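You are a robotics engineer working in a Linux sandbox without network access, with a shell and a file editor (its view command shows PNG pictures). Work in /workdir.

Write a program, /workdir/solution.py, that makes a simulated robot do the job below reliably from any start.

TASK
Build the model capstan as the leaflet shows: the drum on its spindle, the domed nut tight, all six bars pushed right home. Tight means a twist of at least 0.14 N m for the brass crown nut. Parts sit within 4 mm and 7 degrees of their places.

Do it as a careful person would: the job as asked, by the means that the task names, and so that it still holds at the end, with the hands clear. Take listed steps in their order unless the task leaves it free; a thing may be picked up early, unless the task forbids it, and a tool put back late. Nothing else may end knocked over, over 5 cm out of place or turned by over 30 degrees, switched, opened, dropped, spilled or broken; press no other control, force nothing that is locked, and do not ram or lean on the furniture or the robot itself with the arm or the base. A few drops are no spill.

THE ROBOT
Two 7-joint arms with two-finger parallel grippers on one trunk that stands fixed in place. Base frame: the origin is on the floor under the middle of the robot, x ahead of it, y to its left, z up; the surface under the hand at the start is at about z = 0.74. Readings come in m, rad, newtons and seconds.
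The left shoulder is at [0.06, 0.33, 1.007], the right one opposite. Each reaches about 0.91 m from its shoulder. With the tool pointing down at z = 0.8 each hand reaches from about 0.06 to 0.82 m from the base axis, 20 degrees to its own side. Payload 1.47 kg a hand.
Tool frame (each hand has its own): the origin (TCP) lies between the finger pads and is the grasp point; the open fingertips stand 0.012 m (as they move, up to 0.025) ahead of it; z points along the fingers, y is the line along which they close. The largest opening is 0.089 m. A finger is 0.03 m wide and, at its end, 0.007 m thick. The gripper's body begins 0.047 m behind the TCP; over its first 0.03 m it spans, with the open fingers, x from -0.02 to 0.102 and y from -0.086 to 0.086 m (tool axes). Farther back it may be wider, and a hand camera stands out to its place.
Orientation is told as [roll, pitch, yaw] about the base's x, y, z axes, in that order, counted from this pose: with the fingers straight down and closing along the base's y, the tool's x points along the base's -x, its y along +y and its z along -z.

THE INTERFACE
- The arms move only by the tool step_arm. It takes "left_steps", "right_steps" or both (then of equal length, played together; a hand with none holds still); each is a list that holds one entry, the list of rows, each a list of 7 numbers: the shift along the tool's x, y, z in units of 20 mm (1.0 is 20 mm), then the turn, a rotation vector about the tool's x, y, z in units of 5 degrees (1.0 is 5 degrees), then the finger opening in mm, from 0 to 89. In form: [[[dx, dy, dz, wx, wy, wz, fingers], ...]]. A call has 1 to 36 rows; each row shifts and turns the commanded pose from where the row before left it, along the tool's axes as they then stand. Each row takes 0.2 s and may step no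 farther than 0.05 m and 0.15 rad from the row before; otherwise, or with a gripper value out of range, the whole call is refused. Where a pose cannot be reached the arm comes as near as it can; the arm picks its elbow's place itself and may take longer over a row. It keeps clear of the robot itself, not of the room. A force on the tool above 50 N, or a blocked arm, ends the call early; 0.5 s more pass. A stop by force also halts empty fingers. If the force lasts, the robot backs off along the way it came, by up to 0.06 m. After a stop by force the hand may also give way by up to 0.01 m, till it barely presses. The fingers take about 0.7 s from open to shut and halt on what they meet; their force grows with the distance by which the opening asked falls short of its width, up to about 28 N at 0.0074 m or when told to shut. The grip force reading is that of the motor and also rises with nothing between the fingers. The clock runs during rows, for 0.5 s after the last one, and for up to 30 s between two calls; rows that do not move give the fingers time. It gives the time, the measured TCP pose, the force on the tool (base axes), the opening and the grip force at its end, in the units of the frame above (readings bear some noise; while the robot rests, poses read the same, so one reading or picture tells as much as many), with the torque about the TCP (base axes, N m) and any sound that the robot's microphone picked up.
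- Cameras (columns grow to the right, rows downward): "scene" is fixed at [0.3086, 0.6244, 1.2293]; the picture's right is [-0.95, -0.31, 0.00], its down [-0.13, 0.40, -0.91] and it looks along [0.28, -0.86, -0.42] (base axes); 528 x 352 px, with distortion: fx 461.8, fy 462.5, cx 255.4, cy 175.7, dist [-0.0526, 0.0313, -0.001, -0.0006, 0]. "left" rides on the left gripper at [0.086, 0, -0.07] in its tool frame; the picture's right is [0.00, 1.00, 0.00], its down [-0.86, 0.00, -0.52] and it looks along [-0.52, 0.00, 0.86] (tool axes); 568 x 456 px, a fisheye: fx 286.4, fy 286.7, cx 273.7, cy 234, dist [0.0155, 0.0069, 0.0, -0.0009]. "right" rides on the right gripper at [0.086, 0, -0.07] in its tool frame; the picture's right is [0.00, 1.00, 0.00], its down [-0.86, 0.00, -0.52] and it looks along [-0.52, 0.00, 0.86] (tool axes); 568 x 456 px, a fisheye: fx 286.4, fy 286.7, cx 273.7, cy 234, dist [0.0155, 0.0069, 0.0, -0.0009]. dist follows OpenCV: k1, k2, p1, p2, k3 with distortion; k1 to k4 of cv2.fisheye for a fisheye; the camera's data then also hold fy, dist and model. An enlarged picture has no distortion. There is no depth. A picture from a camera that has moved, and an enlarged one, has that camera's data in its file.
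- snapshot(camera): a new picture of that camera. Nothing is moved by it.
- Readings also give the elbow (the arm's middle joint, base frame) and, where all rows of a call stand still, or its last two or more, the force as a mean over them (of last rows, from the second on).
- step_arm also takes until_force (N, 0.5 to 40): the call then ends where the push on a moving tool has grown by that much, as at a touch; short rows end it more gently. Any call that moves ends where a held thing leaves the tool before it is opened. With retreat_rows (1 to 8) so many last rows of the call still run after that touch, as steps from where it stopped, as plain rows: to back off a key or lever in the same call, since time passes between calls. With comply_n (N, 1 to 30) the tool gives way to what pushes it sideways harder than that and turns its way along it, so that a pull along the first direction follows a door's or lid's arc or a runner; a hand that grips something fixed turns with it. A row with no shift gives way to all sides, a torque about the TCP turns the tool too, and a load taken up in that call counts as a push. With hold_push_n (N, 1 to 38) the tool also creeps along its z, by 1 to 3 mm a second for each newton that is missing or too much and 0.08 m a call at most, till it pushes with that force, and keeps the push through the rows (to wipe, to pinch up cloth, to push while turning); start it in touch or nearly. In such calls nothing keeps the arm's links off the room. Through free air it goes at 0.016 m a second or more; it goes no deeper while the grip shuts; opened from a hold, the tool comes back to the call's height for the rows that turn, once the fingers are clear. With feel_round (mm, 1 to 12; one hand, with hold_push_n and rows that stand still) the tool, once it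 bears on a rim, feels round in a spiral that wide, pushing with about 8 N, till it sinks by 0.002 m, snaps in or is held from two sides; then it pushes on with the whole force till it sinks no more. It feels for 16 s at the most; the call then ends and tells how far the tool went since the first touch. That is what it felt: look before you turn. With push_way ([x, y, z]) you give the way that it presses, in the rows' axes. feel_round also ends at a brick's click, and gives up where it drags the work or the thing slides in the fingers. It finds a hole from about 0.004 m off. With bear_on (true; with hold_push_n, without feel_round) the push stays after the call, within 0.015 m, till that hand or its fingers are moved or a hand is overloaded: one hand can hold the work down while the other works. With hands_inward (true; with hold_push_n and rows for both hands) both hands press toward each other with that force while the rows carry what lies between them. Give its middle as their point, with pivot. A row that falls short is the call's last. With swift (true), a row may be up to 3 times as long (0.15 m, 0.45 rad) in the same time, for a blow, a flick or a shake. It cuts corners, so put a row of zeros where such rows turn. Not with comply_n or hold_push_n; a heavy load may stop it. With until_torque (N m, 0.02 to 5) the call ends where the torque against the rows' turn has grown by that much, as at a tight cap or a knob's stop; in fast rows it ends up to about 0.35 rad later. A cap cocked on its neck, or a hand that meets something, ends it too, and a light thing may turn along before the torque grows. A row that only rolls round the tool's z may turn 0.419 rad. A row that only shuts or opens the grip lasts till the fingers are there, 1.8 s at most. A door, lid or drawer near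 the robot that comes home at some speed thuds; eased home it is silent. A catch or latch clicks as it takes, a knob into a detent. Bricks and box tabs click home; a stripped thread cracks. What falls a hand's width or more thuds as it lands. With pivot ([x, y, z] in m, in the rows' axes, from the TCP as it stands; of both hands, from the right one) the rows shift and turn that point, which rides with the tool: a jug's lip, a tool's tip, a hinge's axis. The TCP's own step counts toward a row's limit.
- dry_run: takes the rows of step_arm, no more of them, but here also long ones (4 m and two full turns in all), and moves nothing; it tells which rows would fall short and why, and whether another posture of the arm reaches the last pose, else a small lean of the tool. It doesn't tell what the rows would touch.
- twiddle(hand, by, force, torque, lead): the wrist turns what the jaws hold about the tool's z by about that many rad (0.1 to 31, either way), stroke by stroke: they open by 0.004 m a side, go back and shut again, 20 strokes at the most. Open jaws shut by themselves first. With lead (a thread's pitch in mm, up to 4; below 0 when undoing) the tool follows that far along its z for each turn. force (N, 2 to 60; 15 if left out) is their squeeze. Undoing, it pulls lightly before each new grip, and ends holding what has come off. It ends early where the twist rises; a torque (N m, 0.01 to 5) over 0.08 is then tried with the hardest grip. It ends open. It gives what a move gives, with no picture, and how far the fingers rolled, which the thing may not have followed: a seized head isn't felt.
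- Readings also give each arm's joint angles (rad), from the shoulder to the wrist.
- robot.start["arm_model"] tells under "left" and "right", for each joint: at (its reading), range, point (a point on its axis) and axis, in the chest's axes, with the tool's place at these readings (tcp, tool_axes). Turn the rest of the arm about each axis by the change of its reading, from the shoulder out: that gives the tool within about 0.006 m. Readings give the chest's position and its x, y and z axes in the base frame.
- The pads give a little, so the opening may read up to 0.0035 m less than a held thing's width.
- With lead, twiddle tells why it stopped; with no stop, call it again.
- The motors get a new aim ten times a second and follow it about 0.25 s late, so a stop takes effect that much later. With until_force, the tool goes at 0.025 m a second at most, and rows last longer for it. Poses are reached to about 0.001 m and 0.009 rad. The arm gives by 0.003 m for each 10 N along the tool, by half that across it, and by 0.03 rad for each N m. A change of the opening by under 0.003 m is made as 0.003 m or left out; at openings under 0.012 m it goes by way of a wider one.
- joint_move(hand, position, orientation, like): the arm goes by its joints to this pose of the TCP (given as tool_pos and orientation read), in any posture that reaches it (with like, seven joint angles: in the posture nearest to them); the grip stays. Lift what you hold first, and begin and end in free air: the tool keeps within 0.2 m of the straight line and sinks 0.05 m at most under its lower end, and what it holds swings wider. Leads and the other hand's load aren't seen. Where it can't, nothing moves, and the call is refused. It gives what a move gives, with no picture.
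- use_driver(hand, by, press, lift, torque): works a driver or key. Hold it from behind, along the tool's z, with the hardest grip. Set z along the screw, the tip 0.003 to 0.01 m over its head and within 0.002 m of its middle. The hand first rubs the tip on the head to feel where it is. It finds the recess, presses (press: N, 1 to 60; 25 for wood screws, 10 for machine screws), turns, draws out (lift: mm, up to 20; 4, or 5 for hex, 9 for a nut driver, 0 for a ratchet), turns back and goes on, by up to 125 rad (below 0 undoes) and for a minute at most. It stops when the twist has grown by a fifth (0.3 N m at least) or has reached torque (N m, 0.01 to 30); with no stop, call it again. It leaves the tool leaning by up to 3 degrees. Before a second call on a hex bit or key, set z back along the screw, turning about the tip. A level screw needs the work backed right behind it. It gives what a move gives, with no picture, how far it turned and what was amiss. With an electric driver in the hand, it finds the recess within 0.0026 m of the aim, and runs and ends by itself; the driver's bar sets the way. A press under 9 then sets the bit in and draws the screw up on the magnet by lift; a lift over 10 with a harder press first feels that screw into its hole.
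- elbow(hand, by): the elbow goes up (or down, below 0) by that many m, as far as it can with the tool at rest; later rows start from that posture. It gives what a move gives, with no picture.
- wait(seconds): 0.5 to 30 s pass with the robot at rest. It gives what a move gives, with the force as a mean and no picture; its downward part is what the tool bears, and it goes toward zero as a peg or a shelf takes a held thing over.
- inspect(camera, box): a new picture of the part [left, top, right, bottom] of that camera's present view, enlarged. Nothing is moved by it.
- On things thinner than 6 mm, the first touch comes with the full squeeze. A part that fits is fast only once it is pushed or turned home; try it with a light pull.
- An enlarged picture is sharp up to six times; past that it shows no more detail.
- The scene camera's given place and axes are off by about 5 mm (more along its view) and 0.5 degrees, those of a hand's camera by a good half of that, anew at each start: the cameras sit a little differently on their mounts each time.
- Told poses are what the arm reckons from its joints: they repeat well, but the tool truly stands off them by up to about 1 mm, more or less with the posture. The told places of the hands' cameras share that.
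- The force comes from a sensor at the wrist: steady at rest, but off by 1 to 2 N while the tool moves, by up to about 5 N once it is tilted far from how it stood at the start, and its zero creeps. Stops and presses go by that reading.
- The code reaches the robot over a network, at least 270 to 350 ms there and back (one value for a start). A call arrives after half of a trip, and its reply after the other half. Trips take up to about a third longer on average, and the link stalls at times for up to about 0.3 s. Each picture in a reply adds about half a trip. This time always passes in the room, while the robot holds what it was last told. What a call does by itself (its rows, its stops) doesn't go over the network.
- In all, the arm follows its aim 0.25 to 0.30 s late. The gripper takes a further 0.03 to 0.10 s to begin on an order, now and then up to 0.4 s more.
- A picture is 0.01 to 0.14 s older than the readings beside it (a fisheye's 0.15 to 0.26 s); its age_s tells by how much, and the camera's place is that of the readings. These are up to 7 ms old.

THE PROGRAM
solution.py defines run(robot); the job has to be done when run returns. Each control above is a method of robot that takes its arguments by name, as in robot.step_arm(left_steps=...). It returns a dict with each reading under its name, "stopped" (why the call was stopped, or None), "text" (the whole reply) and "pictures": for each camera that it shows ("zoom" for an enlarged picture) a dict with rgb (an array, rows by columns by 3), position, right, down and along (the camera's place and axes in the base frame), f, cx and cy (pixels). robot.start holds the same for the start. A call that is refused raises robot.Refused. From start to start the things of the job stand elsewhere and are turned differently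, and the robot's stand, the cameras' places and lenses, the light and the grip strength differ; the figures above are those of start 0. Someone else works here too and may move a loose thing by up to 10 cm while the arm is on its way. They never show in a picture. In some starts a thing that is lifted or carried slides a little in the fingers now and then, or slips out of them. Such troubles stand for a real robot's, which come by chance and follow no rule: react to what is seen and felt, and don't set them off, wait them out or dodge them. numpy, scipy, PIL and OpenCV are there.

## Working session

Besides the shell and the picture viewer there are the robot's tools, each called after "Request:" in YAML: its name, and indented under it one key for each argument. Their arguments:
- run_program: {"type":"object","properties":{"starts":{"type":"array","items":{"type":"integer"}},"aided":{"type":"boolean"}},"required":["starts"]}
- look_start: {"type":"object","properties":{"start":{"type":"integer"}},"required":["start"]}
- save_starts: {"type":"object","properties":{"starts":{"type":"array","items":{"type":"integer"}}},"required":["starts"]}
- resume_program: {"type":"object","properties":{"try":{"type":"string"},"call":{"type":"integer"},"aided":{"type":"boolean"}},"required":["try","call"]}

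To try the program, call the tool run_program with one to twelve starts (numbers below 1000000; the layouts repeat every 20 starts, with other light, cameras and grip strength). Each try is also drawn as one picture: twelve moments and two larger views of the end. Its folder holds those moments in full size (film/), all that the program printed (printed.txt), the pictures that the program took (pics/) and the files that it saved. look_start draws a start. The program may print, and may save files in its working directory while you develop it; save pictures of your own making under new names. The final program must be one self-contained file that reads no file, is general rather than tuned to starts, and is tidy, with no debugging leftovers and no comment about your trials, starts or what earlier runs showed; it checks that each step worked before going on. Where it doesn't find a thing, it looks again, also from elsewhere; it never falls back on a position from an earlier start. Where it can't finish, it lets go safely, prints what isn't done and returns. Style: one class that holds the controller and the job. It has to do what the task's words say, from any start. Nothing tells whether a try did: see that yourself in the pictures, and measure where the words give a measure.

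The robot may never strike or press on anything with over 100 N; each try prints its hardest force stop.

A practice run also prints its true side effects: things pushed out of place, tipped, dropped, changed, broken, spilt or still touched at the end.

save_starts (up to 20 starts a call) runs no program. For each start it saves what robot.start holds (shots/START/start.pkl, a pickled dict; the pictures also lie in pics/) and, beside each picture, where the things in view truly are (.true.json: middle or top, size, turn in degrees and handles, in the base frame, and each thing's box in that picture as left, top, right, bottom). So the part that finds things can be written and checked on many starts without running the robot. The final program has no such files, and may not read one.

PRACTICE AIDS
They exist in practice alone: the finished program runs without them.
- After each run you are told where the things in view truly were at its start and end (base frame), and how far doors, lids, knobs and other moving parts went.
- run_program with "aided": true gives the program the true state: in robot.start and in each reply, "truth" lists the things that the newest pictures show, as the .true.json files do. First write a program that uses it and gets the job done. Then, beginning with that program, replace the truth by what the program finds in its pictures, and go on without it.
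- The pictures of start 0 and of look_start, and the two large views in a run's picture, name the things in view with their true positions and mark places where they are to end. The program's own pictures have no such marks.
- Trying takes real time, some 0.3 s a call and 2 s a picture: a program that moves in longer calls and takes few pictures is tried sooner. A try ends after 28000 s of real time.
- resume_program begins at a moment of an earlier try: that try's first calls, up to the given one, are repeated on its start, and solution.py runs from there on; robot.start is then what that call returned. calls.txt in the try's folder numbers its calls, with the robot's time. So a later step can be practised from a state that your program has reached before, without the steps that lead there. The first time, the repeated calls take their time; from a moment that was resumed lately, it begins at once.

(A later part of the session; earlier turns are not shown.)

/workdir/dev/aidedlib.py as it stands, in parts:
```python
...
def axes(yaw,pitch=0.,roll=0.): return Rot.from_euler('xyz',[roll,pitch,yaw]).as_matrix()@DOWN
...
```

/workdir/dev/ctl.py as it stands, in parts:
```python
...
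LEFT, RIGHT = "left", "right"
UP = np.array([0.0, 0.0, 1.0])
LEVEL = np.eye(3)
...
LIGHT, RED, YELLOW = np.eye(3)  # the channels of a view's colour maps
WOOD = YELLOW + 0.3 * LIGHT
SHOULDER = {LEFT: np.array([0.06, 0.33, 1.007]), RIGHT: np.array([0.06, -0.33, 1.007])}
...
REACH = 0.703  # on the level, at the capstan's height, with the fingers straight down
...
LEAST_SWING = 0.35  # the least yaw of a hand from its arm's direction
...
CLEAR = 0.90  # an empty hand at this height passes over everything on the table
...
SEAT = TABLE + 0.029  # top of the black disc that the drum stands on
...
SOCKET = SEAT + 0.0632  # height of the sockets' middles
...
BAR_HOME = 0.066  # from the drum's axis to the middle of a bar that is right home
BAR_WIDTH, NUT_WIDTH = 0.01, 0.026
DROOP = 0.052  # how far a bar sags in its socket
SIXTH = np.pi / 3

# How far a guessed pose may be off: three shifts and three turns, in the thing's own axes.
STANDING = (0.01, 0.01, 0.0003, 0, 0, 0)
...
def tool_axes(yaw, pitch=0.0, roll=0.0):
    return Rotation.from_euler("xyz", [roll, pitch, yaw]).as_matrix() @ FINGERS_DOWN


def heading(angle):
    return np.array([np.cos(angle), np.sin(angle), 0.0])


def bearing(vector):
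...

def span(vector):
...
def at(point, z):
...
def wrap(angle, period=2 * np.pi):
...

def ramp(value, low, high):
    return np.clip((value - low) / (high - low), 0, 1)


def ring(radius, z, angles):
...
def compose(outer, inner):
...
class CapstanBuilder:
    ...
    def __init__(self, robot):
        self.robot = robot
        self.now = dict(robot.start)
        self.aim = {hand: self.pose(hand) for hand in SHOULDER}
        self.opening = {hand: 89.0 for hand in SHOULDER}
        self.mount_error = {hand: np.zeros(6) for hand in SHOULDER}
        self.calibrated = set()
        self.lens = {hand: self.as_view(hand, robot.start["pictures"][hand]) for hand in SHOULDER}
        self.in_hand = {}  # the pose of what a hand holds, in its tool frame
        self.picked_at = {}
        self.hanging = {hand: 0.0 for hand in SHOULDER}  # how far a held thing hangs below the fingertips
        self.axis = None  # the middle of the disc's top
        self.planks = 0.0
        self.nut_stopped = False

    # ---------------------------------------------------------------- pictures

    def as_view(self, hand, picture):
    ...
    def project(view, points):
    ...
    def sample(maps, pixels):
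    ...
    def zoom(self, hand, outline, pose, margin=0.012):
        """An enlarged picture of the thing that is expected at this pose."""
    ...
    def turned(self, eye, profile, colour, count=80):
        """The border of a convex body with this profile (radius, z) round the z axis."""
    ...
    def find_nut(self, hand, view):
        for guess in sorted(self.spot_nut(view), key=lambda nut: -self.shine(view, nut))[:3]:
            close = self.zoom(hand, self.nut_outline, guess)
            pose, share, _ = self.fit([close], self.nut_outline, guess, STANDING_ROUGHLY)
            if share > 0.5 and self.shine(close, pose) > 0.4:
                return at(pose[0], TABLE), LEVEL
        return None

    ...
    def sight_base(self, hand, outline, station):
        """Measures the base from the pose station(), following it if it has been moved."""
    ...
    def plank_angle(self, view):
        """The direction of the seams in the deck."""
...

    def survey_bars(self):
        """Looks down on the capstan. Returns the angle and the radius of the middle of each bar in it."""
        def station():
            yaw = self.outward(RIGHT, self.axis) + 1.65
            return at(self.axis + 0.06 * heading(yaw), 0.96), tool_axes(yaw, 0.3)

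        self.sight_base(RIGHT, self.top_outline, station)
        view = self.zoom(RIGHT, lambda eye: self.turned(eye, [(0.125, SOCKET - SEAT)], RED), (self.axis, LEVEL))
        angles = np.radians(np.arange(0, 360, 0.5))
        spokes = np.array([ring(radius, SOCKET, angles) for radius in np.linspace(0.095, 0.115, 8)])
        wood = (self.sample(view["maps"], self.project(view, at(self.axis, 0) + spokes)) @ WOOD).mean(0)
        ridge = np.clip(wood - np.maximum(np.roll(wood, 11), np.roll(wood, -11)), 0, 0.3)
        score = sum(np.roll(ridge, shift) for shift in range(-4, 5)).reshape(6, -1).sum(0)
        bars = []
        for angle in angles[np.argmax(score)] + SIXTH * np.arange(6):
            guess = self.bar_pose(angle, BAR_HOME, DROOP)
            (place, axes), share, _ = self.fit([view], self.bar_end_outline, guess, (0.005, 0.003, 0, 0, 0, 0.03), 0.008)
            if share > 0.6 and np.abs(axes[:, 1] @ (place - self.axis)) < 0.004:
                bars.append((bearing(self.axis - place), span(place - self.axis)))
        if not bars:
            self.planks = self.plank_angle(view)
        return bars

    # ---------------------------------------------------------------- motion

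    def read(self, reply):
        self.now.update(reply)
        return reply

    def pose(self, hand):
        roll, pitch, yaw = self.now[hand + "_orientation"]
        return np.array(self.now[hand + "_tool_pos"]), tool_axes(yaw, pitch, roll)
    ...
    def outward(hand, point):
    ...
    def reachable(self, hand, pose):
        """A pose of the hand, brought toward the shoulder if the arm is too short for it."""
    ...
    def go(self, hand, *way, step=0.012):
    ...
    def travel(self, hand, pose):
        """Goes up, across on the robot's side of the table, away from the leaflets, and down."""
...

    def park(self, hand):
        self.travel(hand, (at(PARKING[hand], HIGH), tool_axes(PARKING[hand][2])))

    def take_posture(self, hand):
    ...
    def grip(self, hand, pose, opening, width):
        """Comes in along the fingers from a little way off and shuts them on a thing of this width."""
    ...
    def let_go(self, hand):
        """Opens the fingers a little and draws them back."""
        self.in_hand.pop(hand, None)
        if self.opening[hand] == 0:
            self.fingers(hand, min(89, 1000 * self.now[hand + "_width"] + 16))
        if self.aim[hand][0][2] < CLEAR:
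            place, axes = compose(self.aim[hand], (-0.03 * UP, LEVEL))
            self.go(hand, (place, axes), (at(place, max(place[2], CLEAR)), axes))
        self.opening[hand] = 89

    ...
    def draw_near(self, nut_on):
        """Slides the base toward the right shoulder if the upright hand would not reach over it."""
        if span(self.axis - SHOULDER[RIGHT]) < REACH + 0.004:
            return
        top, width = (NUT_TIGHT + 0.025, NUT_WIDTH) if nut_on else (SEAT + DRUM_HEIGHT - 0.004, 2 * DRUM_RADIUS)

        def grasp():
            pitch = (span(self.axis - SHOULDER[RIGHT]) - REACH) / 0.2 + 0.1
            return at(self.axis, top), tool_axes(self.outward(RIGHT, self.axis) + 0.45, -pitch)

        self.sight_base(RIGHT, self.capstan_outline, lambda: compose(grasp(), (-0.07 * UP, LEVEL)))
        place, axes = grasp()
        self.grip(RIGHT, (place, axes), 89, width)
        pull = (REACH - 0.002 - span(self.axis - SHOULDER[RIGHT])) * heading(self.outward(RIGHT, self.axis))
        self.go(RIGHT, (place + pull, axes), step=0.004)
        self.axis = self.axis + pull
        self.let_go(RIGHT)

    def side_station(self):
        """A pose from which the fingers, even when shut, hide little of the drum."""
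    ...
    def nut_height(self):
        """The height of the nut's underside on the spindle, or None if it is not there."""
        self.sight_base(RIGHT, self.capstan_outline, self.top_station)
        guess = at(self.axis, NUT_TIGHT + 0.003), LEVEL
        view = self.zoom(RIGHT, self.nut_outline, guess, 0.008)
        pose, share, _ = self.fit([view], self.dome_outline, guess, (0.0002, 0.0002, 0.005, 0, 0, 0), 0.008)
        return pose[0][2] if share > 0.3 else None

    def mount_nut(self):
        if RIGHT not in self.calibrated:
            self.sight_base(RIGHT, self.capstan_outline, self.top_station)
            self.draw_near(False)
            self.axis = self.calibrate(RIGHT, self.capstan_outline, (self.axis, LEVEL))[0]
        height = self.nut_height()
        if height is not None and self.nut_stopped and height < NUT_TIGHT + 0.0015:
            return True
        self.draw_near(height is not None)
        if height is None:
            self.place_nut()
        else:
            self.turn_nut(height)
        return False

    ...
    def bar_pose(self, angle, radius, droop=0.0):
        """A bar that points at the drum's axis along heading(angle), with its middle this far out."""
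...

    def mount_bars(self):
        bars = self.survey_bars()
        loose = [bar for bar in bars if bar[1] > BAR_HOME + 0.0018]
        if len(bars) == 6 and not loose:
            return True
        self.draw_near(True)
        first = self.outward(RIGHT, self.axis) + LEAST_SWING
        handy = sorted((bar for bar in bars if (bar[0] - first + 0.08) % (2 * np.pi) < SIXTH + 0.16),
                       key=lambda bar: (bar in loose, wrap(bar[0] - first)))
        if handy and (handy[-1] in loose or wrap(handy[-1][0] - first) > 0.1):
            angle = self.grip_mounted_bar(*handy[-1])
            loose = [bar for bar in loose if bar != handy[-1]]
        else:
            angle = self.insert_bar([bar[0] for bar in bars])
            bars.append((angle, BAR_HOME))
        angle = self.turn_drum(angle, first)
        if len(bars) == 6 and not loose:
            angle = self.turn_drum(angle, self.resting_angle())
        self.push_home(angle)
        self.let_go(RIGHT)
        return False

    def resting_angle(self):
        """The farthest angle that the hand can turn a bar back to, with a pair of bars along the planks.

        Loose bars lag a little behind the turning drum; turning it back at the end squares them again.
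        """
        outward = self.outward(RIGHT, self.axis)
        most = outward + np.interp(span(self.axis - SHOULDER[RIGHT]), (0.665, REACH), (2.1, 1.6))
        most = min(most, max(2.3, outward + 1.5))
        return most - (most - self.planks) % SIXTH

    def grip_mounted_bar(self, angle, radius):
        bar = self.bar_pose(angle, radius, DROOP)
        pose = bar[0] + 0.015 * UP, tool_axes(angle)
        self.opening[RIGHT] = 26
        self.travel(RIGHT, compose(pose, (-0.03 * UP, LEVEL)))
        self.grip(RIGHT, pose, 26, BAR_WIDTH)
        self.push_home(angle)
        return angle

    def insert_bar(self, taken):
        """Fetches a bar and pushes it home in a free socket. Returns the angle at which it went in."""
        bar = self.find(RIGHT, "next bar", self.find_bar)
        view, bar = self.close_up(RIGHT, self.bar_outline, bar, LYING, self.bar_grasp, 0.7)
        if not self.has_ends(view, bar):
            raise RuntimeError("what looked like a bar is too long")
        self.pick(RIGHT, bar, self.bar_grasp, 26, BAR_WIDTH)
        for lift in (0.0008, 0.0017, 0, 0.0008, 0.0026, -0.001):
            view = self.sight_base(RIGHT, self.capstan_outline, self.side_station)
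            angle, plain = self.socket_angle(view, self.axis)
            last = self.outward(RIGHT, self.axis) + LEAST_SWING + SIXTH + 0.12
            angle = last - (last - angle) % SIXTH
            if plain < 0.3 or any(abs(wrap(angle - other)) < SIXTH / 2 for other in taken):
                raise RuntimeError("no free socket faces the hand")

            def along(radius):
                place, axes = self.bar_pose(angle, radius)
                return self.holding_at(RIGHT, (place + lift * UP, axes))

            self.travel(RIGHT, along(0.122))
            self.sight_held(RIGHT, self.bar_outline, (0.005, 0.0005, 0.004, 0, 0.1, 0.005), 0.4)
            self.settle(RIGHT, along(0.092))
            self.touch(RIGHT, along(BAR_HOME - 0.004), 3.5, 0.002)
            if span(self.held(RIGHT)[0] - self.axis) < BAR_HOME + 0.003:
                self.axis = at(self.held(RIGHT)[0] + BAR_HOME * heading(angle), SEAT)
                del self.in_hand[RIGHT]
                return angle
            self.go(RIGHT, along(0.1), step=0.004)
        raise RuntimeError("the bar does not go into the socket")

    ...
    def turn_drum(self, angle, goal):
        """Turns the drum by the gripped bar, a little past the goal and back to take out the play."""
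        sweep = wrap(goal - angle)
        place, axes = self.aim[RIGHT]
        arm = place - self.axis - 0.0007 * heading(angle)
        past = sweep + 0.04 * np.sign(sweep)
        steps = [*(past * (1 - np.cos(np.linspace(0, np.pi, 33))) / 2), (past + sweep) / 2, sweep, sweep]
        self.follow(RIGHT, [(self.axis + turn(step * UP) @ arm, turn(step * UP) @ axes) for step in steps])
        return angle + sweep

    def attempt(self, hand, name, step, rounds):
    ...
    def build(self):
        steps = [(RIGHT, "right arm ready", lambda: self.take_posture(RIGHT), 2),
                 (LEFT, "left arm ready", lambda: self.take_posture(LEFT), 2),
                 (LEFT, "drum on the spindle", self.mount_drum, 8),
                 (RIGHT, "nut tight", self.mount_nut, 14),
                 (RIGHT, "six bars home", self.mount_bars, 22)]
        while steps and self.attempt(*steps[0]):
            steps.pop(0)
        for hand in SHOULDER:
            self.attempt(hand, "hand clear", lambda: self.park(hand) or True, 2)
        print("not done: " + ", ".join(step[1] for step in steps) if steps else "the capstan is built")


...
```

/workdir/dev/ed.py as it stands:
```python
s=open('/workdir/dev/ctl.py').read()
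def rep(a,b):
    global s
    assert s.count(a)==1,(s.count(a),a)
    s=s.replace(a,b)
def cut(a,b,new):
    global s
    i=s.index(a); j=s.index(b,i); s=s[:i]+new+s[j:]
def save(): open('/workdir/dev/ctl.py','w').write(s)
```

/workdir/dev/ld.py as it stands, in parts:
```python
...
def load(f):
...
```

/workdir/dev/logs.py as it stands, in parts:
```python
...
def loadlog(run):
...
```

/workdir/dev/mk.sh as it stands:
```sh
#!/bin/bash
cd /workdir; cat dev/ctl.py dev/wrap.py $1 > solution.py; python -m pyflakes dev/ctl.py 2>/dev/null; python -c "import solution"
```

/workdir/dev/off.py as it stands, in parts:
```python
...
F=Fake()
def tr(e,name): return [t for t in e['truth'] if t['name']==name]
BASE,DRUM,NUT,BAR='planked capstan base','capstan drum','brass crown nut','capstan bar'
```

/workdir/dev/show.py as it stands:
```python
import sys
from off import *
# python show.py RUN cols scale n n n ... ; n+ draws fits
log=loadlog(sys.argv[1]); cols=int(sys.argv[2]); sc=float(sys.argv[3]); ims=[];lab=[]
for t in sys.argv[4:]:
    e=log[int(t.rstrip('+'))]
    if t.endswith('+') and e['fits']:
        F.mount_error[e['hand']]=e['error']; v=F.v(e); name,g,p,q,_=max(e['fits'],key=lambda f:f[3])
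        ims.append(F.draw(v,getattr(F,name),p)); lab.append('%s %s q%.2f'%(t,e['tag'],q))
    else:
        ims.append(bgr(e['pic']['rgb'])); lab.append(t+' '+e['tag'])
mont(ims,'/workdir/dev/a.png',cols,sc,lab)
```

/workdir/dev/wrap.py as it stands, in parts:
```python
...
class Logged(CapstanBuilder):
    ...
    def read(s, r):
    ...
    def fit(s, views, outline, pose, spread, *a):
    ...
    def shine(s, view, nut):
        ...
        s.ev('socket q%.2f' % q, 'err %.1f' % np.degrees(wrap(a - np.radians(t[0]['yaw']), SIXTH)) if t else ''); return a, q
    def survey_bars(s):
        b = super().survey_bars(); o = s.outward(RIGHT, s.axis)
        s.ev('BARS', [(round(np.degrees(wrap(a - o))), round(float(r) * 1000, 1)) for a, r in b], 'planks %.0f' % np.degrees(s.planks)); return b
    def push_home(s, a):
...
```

```bash
cd /workdir; grep BARS runs/017_start0/events.txt | sed -n '6p;$p'; cd dev; python show.py 019_start11 3 0.6 33+ 44+ 48+; cp a.png b.png; python show.py 019_start19 3 0.6 100 106 114;  python -c "
import cv2,numpy as np
a=cv2.imread('a.png');b=cv2.imread('b.png');w=min(a.shape[1],b.shape[1]);cv2.imwrite('a.png',np.vstack([b[:,:w],a[:,:w]]))"; cat > fin.py <<'E'
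from off import *
import glob,sys
for f in sorted(sum([glob.glob('/workdir/runs/%s_*/log.pkl'%r) for r in sys.argv[1:]],[])):
    e=pickle.load(open(f,'rb'))[-1]
    if not e['truth']: continue
    d=tr(e,DRUM)[0]; R=[]
    for b in tr(e,BAR):
        v=np.array(b['centre'])-d['centre']; a=wrap(bearing(v)-np.radians(d['yaw']),SIXTH)
        R.append((round(span(v)*1000-66,1),round(span(v)*a*1000,1),round(np.degrees(wrap(np.radians(b['yaw']-d['yaw']),SIXTH)))))
    R=np.array(R); print(f.split('/')[-2],'rad',R[:,0],'lat',R[:,1],'yaw',R[:,2].astype(int),'worst %.1f'%np.sqrt(R[:,0]**2+R[:,1]**2+2.3**2).max())
E
python fin.py 018 019
```

```text
 625.2 BARS [(21, 66.1), (-162, 67.1), (-102, 66.8), (-42, 66.4)] planks 87
 961.6 BARS [(19, 66.3), (135, 67.2), (-165, 67.1), (-105, 66.6), (-43, 66.1)] planks 87
018_start0 rad [0.6 1.1 0.2 0.1 0.  0.1] lat [ 0.3 -0.5  2.2 -0.5  1.1  0.5] yaw [ 0 -1  3  0  2  0] worst 3.2
018_start13 rad [ 0.2  0.5  1.2  1.4  0.2 -0.5] lat [1.  1.2 0.5 0.6 1.  0.1] yaw [1 1 1 0 2 1] worst 2.8
018_start14 rad [0.1 0.6 0.2 1.  0.4 0.7] lat [-2.8 -2.  -2.4  0.2  0.2  0.7] yaw [-3 -1 -3  0  0  1] worst 3.6
018_start2 rad [ 0.9  0.4  0.5  0.1  0.7 -0.2] lat [-1.1 -2.3 -2.4  0.7  1.3 -0.3] yaw [-2 -3 -3  1  2  0] worst 3.4
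018_start7 rad [-0.2  1.3  0.6  1.1  0.6  0.3] lat [2.  1.3 2.1 1.6 2.1 1.4] yaw [3 2 2 2 3 2] worst 3.2
018_start9 rad [ 1.2 -0.3 -0.1  0.8  0.3  0.1] lat [-1.4 -1.4  1.5 -1.7  0.8 -0.4] yaw [-3 -1  3 -3  1  0] worst 3.0
019_start1 rad [0.3 1.1 1.7 0.6 0.2 0.1] lat [-2.5 -2.7 -1.4  0.3 -0.1 -0.5] yaw [-2 -2 -2  0  0  0] worst 3.7
019_start10 rad [0.3 0.6 0.6 0.  0.2 0.3] lat [ 0.2 -0.9 -2.6  0.2 -0.8  2.2] yaw [ 1 -1 -3  0 -1  3] worst 3.5
019_start11 rad [0.2 1.  0.6 0.  1.1 1.1] lat [-2.2 -1.5 -0.3 -1.1 -0.5  0.5] yaw [-3 -2  0 -2 -1  0] worst 3.2
019_start12 rad [0.2 1.4 0.3 0.2 0.2 0. ] lat [-1.2 -0.3 -2.2 -1.2 -2.7  0.3] yaw [-1  0 -3 -2 -3  0] worst 3.6
019_start15 rad [ 0.1  0.1  0.9 -0.3  1.1  1.1] lat [-0.5  0.5 -1.7  0.2 -1.7  2.7] yaw [ 0  0 -3  0 -2  3] worst 3.7
019_start17 rad [ 0.4  0.   0.6 -0.2  0.9  1. ] lat [-0.2 -0.2  1.5  1.   0.6  0.8] yaw [0 0 2 1 1 1] worst 2.8
019_start19 rad [0.5 1.1 0.5 0.5 0.7 0.7] lat [-0.3 -1.6  0.3  1.2 -1.2 -1.2] yaw [-1 -2  1  1 -1 -1] worst 3.0
019_start3 rad [1.2 0.9 0.1 0.1 0.6 0.2] lat [ 2.1 -0.5 -0.5 -0.7  1.4  0.9] yaw [ 3 -1  0 -1  2  1] worst 3.3
019_start4 rad [-0.1  0.5  0.4  1.2  0.4 -0.2] lat [-0.8  0.1 -0.  -0.3 -0.  -2. ] yaw [ 0  0  0 -1  0 -3] worst 3.1
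019_start5 rad [ 0.9  1.1 -0.6  0.   0.6  0. ] lat [-0.5  1.7 -1.5 -0.3  0.9 -0.3] yaw [ 1  2 -1  1  1 -1] worst 3.1
019_start6 rad [0.6 0.  1.1 1.1 1.  0. ] lat [-1.4 -2.5 -0.5 -0.5  1.5  1.1] yaw [-2 -3  0  0  1  1] worst 3.4
019_start8 rad [0.1 0.1 0.6 1.5 0.8 0.5] lat [-0.7 -2.9 -1.9 -1.2  0.5 -0.5] yaw [-1 -3 -3 -2  1 -1] worst 3.7
```

View /workdir/dev/a.png

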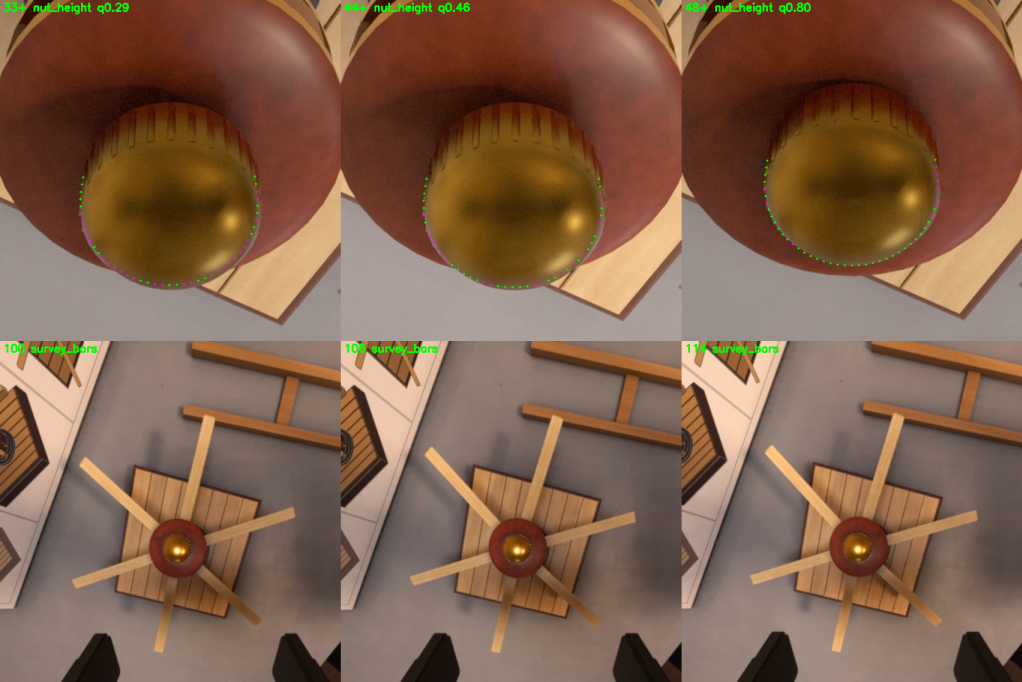

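View /workdir/runs/019_start8/film.png

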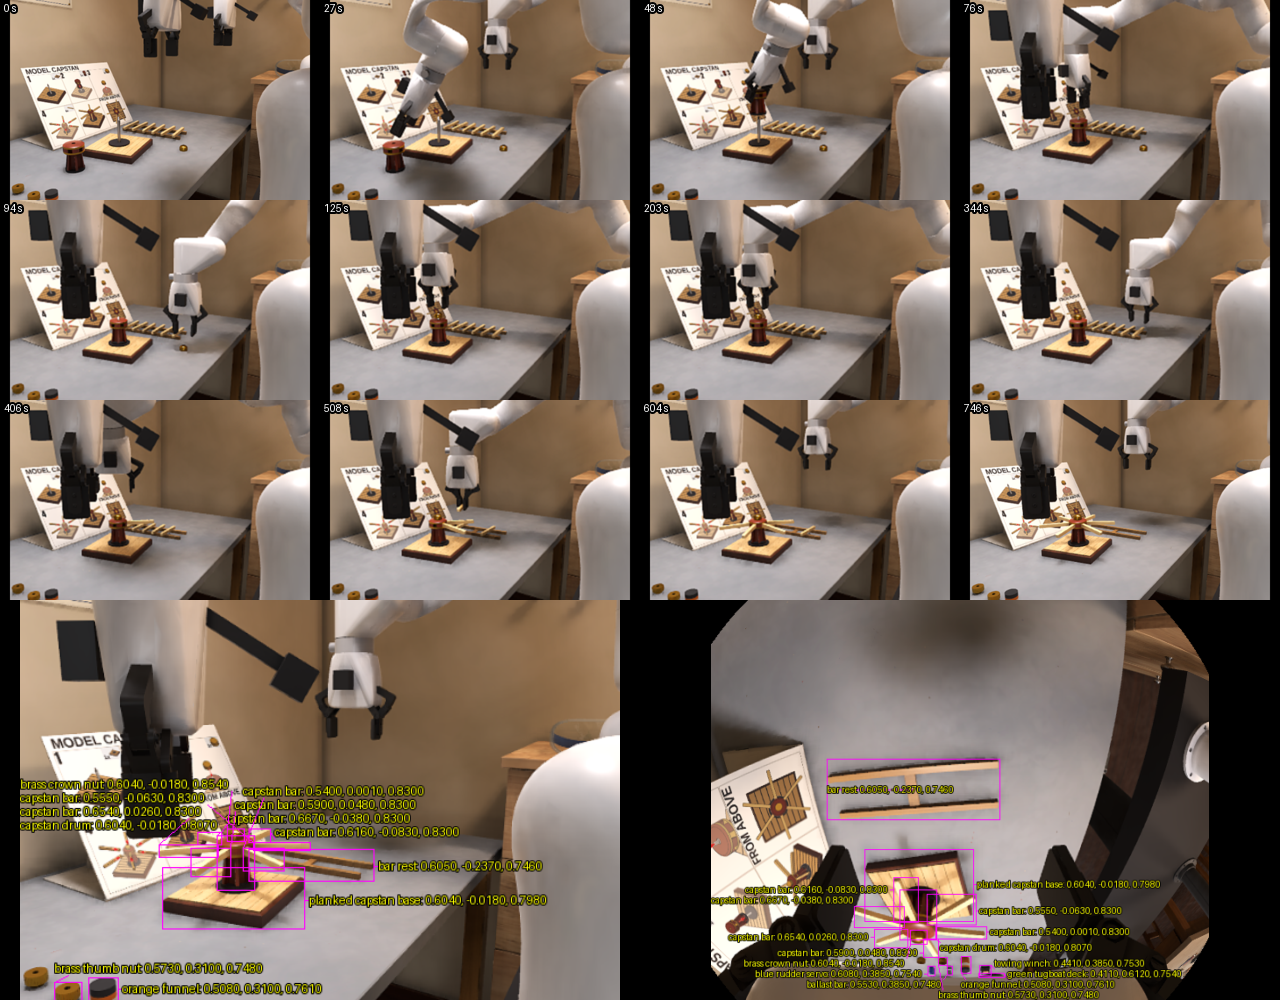

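```bash
cd /workdir/dev; python - <<'E'
import ed
from ed import rep,cut,save
cut("    def survey_bars","    # ---------------------------------------------------------------- motion",'''    def survey_bars(self):
        """Looks down on the capstan. Lists the angle of each filled socket and how far off its bar sits."""
        def station():
            yaw = self.outward(RIGHT, self.axis) + 1.65
            return at(self.axis + 0.06 * heading(yaw), 0.96), tool_axes(yaw, 0.3)

        self.sight_base(RIGHT, self.top_outline, station)
        view = self.zoom(RIGHT, lambda eye: self.turned(eye, [(0.125, SOCKET - SEAT)], RED), (self.axis, LEVEL))
        self.planks = self.plank_angle(view)
        angles = np.radians(np.arange(0, 360, 0.5))
        spokes = np.array([ring(radius, SOCKET, angles) for radius in np.linspace(0.095, 0.115, 8)])
        wood = (self.sample(view["maps"], self.project(view, at(self.axis, 0) + spokes)) @ WOOD).mean(0)
        ridge = np.clip(wood - np.maximum(np.roll(wood, 11), np.roll(wood, -11)), 0, 0.3)
        score = sum(np.roll(ridge, shift) for shift in range(-4, 5)).reshape(6, -1).sum(0)
        seen = []
        for angle in angles[np.argmax(score)] + SIXTH * np.arange(6):
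            guess = self.bar_pose(angle, BAR_HOME, DROOP)
            (place, axes), share, _ = self.fit([view], self.bar_end_outline, guess, IN_SOCKET, 0.008)
            if share > 0.48 and abs(axes[:, 1] @ (place - self.axis)) < 0.004:
                seen.append((angle, place, share, bearing(self.axis - place - (BAR_HOME - 0.02) * axes[:, 0])))
        drum = np.angle(sum(share ** 4 * np.exp(6j * root) for _, _, share, root in seen)) / 6
        bars = []
        for angle, place, share, _ in seen:
            angle += wrap(drum - angle, SIXTH)
            bars.append((angle, span(place - self.bar_pose(angle, BAR_HOME)[0]) if share > 0.85 else UNSURE))
        return bars

''')
rep("LYING = ","IN_SOCKET = (0.005, 0.003, 0, 0, 0, 0.03)\nLYING = ")
rep("SIXTH = np.pi / 3\n","SIXTH = np.pi / 3\nSNUG, UNSURE, SLACK = 0.0014, 0.002, 0.0026  # how far off a bar may sit, on the level\n")
rep("        self.nut_stopped = False\n\n    # ---","        self.nut_stopped = False\n        self.squared = []  # the angles of the bars that were pushed home since the drum last turned\n\n    # ---")
cut("    def mount_bars","    def insert_bar",'''    def mount_bars(self):
        bars = self.survey_bars()
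        taken = [angle for angle, _ in bars]
        first = self.outward(RIGHT, self.axis) + LEAST_SWING
        in_the_way = [angle for angle in taken if 0.1 < wrap(angle - first) < SIXTH + 0.12]
        astray = [angle for angle, miss in bars if miss > (SLACK if among(angle, self.squared) else SNUG)]
        aligned = len(bars) == 6 and abs(wrap(taken[0] - self.planks, SIXTH)) < 0.08
        if aligned and not astray:
            return True
        if self.draw_near(True):
            return False
        if aligned:
            self.grip_mounted_bar(astray[0])
            self.squared.append(astray[0])
        elif len(bars) == 6:
            angle = self.grip_mounted_bar(first + (taken[0] - first) % SIXTH)
            self.turn_drum(angle, first + (self.planks - first) % SIXTH)
        elif in_the_way:
            self.turn_drum(self.grip_mounted_bar(in_the_way[0]), first)
        else:
            angle = self.insert_bar(taken)
            self.turn_drum(angle, first + (self.planks - first) % SIXTH if len(bars) == 5 else first)
        self.let_go(RIGHT)
        return False

    def grip_mounted_bar(self, angle):
        """Grips a bar in line with its socket, which squares it, and pushes it home."""
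        place = self.bar_pose(angle, BAR_HOME, DROOP)[0]
        least = self.outward(RIGHT, self.axis) + LEAST_SWING - 0.01
        ways = [tool_axes(least + (angle - least) % np.pi, side * lean)
                for lean in np.arange(0, 0.45, 0.1) for side in (-1, 1)]
        pose = min(((place - 0.015 * axes[:, 2], axes) for axes in ways),
                   key=lambda grasp: span(self.reachable(RIGHT, grasp)[0] - grasp[0]))
        self.opening[RIGHT] = 26
        self.travel(RIGHT, compose(pose, (-0.03 * UP, LEVEL)))
        self.grip(RIGHT, pose, 26, BAR_WIDTH)
        self.push_home(angle)
        return angle

''')
rep("any(abs(wrap(angle - other)) < SIXTH / 2 for other in taken)","among(angle, taken)")
rep("def ramp(",'''def among(angle, sockets):
    return any(abs(wrap(angle - other)) < SIXTH / 2 for other in sockets)


def ramp(''')
rep("for lift in (0.0008, 0.0017, 0, 0.0008, 0.0026, -0.001):","for lift in (0.0015, 0.0024, 0.0006, 0.0015, -0.0003, 0.0033):")
rep('''        return angle + sweep
''','''        self.squared = []
        self.push_home(angle + sweep)
''')
rep('''        if span(self.axis - SHOULDER[RIGHT]) < REACH + 0.004:
            return
''','''        if span(self.axis - SHOULDER[RIGHT]) < REACH + 0.004:
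            return False
''')
rep('''        self.axis = self.axis + pull
        self.let_go(RIGHT)
''','''        self.axis = self.axis + pull
        self.let_go(RIGHT)
        return True
''')
rep('''        self.draw_near(height is not None)
        if height is None:''','''        if self.draw_near(height is not None):
            return False
        if height is None:''')
rep("return pose[0][2] if share > 0.3 else None","return pose[0][2] if share > 0.16 else None")
rep("if share > 0.5 and self.shine(close, pose) > 0.4:","if share > 0.6 and self.shine(close, pose) > 0.55:")
rep("self.bar_grasp, 0.7)","self.bar_grasp, 0.6)")
rep('''    def park(self, hand):
''','''    def park(self, hand):
        self.aim[hand] = self.pose(hand)
''')
rep("self.go(hand, (place, axes), (at(place, max(place[2], CLEAR)), axes))","self.go(hand, (place, axes), self.reachable(hand, (at(place, max(place[2], CLEAR)), axes)))")
rep("self.mount_bars, 22)","self.mount_bars, 28)")
save()
w=open('wrap.py').read()
w=w.replace("""'planks %.0f' % np.degrees(s.planks)); return b""","""'planks %.0f' % np.degrees(s.planks), ('derr %.1f perr %.1f' % (np.degrees(wrap(b[0][0] - np.radians(s.tr('capstan drum')['yaw']), SIXTH)), np.degrees(wrap(s.planks - np.radians(s.tr('planked capstan base')['yaw']), np.pi)))) if b and s.T else ''); return b
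    def tr(s, n): return [t for t in s.T if t['name'] == n][0]""")
open('wrap.py','w').write(w)
E
./mk.sh; cat > s2.py <<'E'
from off import *
import glob
F.sight_base=lambda *a:None
R=[]
for f in sorted(glob.glob('/workdir/runs/01[89]_*/log.pkl')):
    log=loadlog(f.split('/')[-2])
    for i,e in enumerate(log):
        if e['tag']=='survey_bars':
            F.mount_error['right']=e['error']; F.axis=at(log[i-1]['fits'][0][2][0],SEAT); v=F.v(e); F.zoom=lambda *a:v
            b=F.survey_bars(); n=sum(t['centre'][2]>0.82 for t in tr(e,BAR))
            R.append((n,len(b),np.degrees(wrap(b[0][0]-np.radians(tr(e,DRUM)[0]['yaw']),SIXTH)) if b else 0,np.degrees(wrap(F.planks-np.radians(tr(e,BASE)[0]['yaw']),np.pi))))
    print(f.split('/')[-2],[round(float(m)*1000,1) for a,m in b],np.round(R[-1][2:],1))
R=np.array(R); print('miscount',(R[:,0]!=R[:,1]).sum(),len(R))
for n in range(7): k=R[:,0]==n; print(n,R[k,2:].mean(0).round(2),R[k,2:].std(0).round(2),np.abs(R[k,2:]).max(0).round(1))
E
python s2.py
```

```text
018_start0 [2.8, 0.6, 1.4, 2.2, 1.5, 1.0] [ 0.6 -0.6]
018_start13 [1.7, 2.0, 1.5, 1.3, 1.4, 0.5] [-0.2 -0.4]
018_start14 [2.5, 1.4, 1.6, 2.0, 3.1, 1.0] [-0.8  0.2]
018_start2 [3.2, 1.0, 1.4, 2.8, 2.4, 2.4] [-0.7 -1.9]
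018_start7 [1.1, 0.4, 1.1, 1.2, 1.4, 0.7] [ 1.6 -0.2]
018_start9 [3.2, 0.8, 1.8, 3.6, 3.1, 1.4] [0.2 3.4]
019_start1 [2.1, 1.3, 1.6, 2.0, 1.5, 1.5] [-0.9 -0.4]
019_start10 [1.3, 3.4, 0.9, 1.4, 2.0, 3.5] [ 0.1 -1. ]
019_start11 [1.2, 1.5, 2.2, 1.9, 2.2, 1.6] [-0.8 -3.4]
019_start12 [2.3, 1.5, 2.6, 2.6, 1.1, 2.4] [-1.   3.7]
019_start15 [1.4, 4.2, 1.5, 1.4, 2.7, 2.5] [-0.5  2.3]
019_start17 [1.6, 0.9, 1.8, 0.8, 0.7, 0.9] [ 0.5 -2.3]
019_start19 [1.9, 2.0, 2.0, 1.6, 2.1, 1.9] [-0.2  1.3]
019_start3 [0.8, 1.8, 2.7, 1.8, 2.2, 1.5] [0.3 3.5]
019_start4 [0.8, 2.0, 1.7, 1.6, 1.1, 1.3] [-0.3 -1.8]
019_start5 [1.9, 1.1, 2.7, 1.9, 1.7, 1.3] [-1.2 -0.2]
019_start6 [2.7, 1.1, 1.3, 2.8, 2.2, 2.2] [-0.6  0.5]
019_start8 [1.2, 1.7, 1.2, 2.2, 1.5, 2.3] [-0.9 -1.8]
miscount 0 138
0 [0.   0.02] [0.   0.61] [0.  1.1]
1 [ 0.33 -0.33] [1.04 1.83] [2.2 3.5]
2 [0.51 0.02] [0.87 1.73] [2.3 3.9]
3 [0.54 0.07] [0.79 1.14] [2.4 2.5]
4 [ 0.09 -0.76] [0.95 2.7 ] [1.5 4.6]
5 [ 0.01 -0.46] [0.96 3.11] [1.9 6.8]
6 [-0.06  1.01] [0.82 2.01] [2.3 4.3]
```

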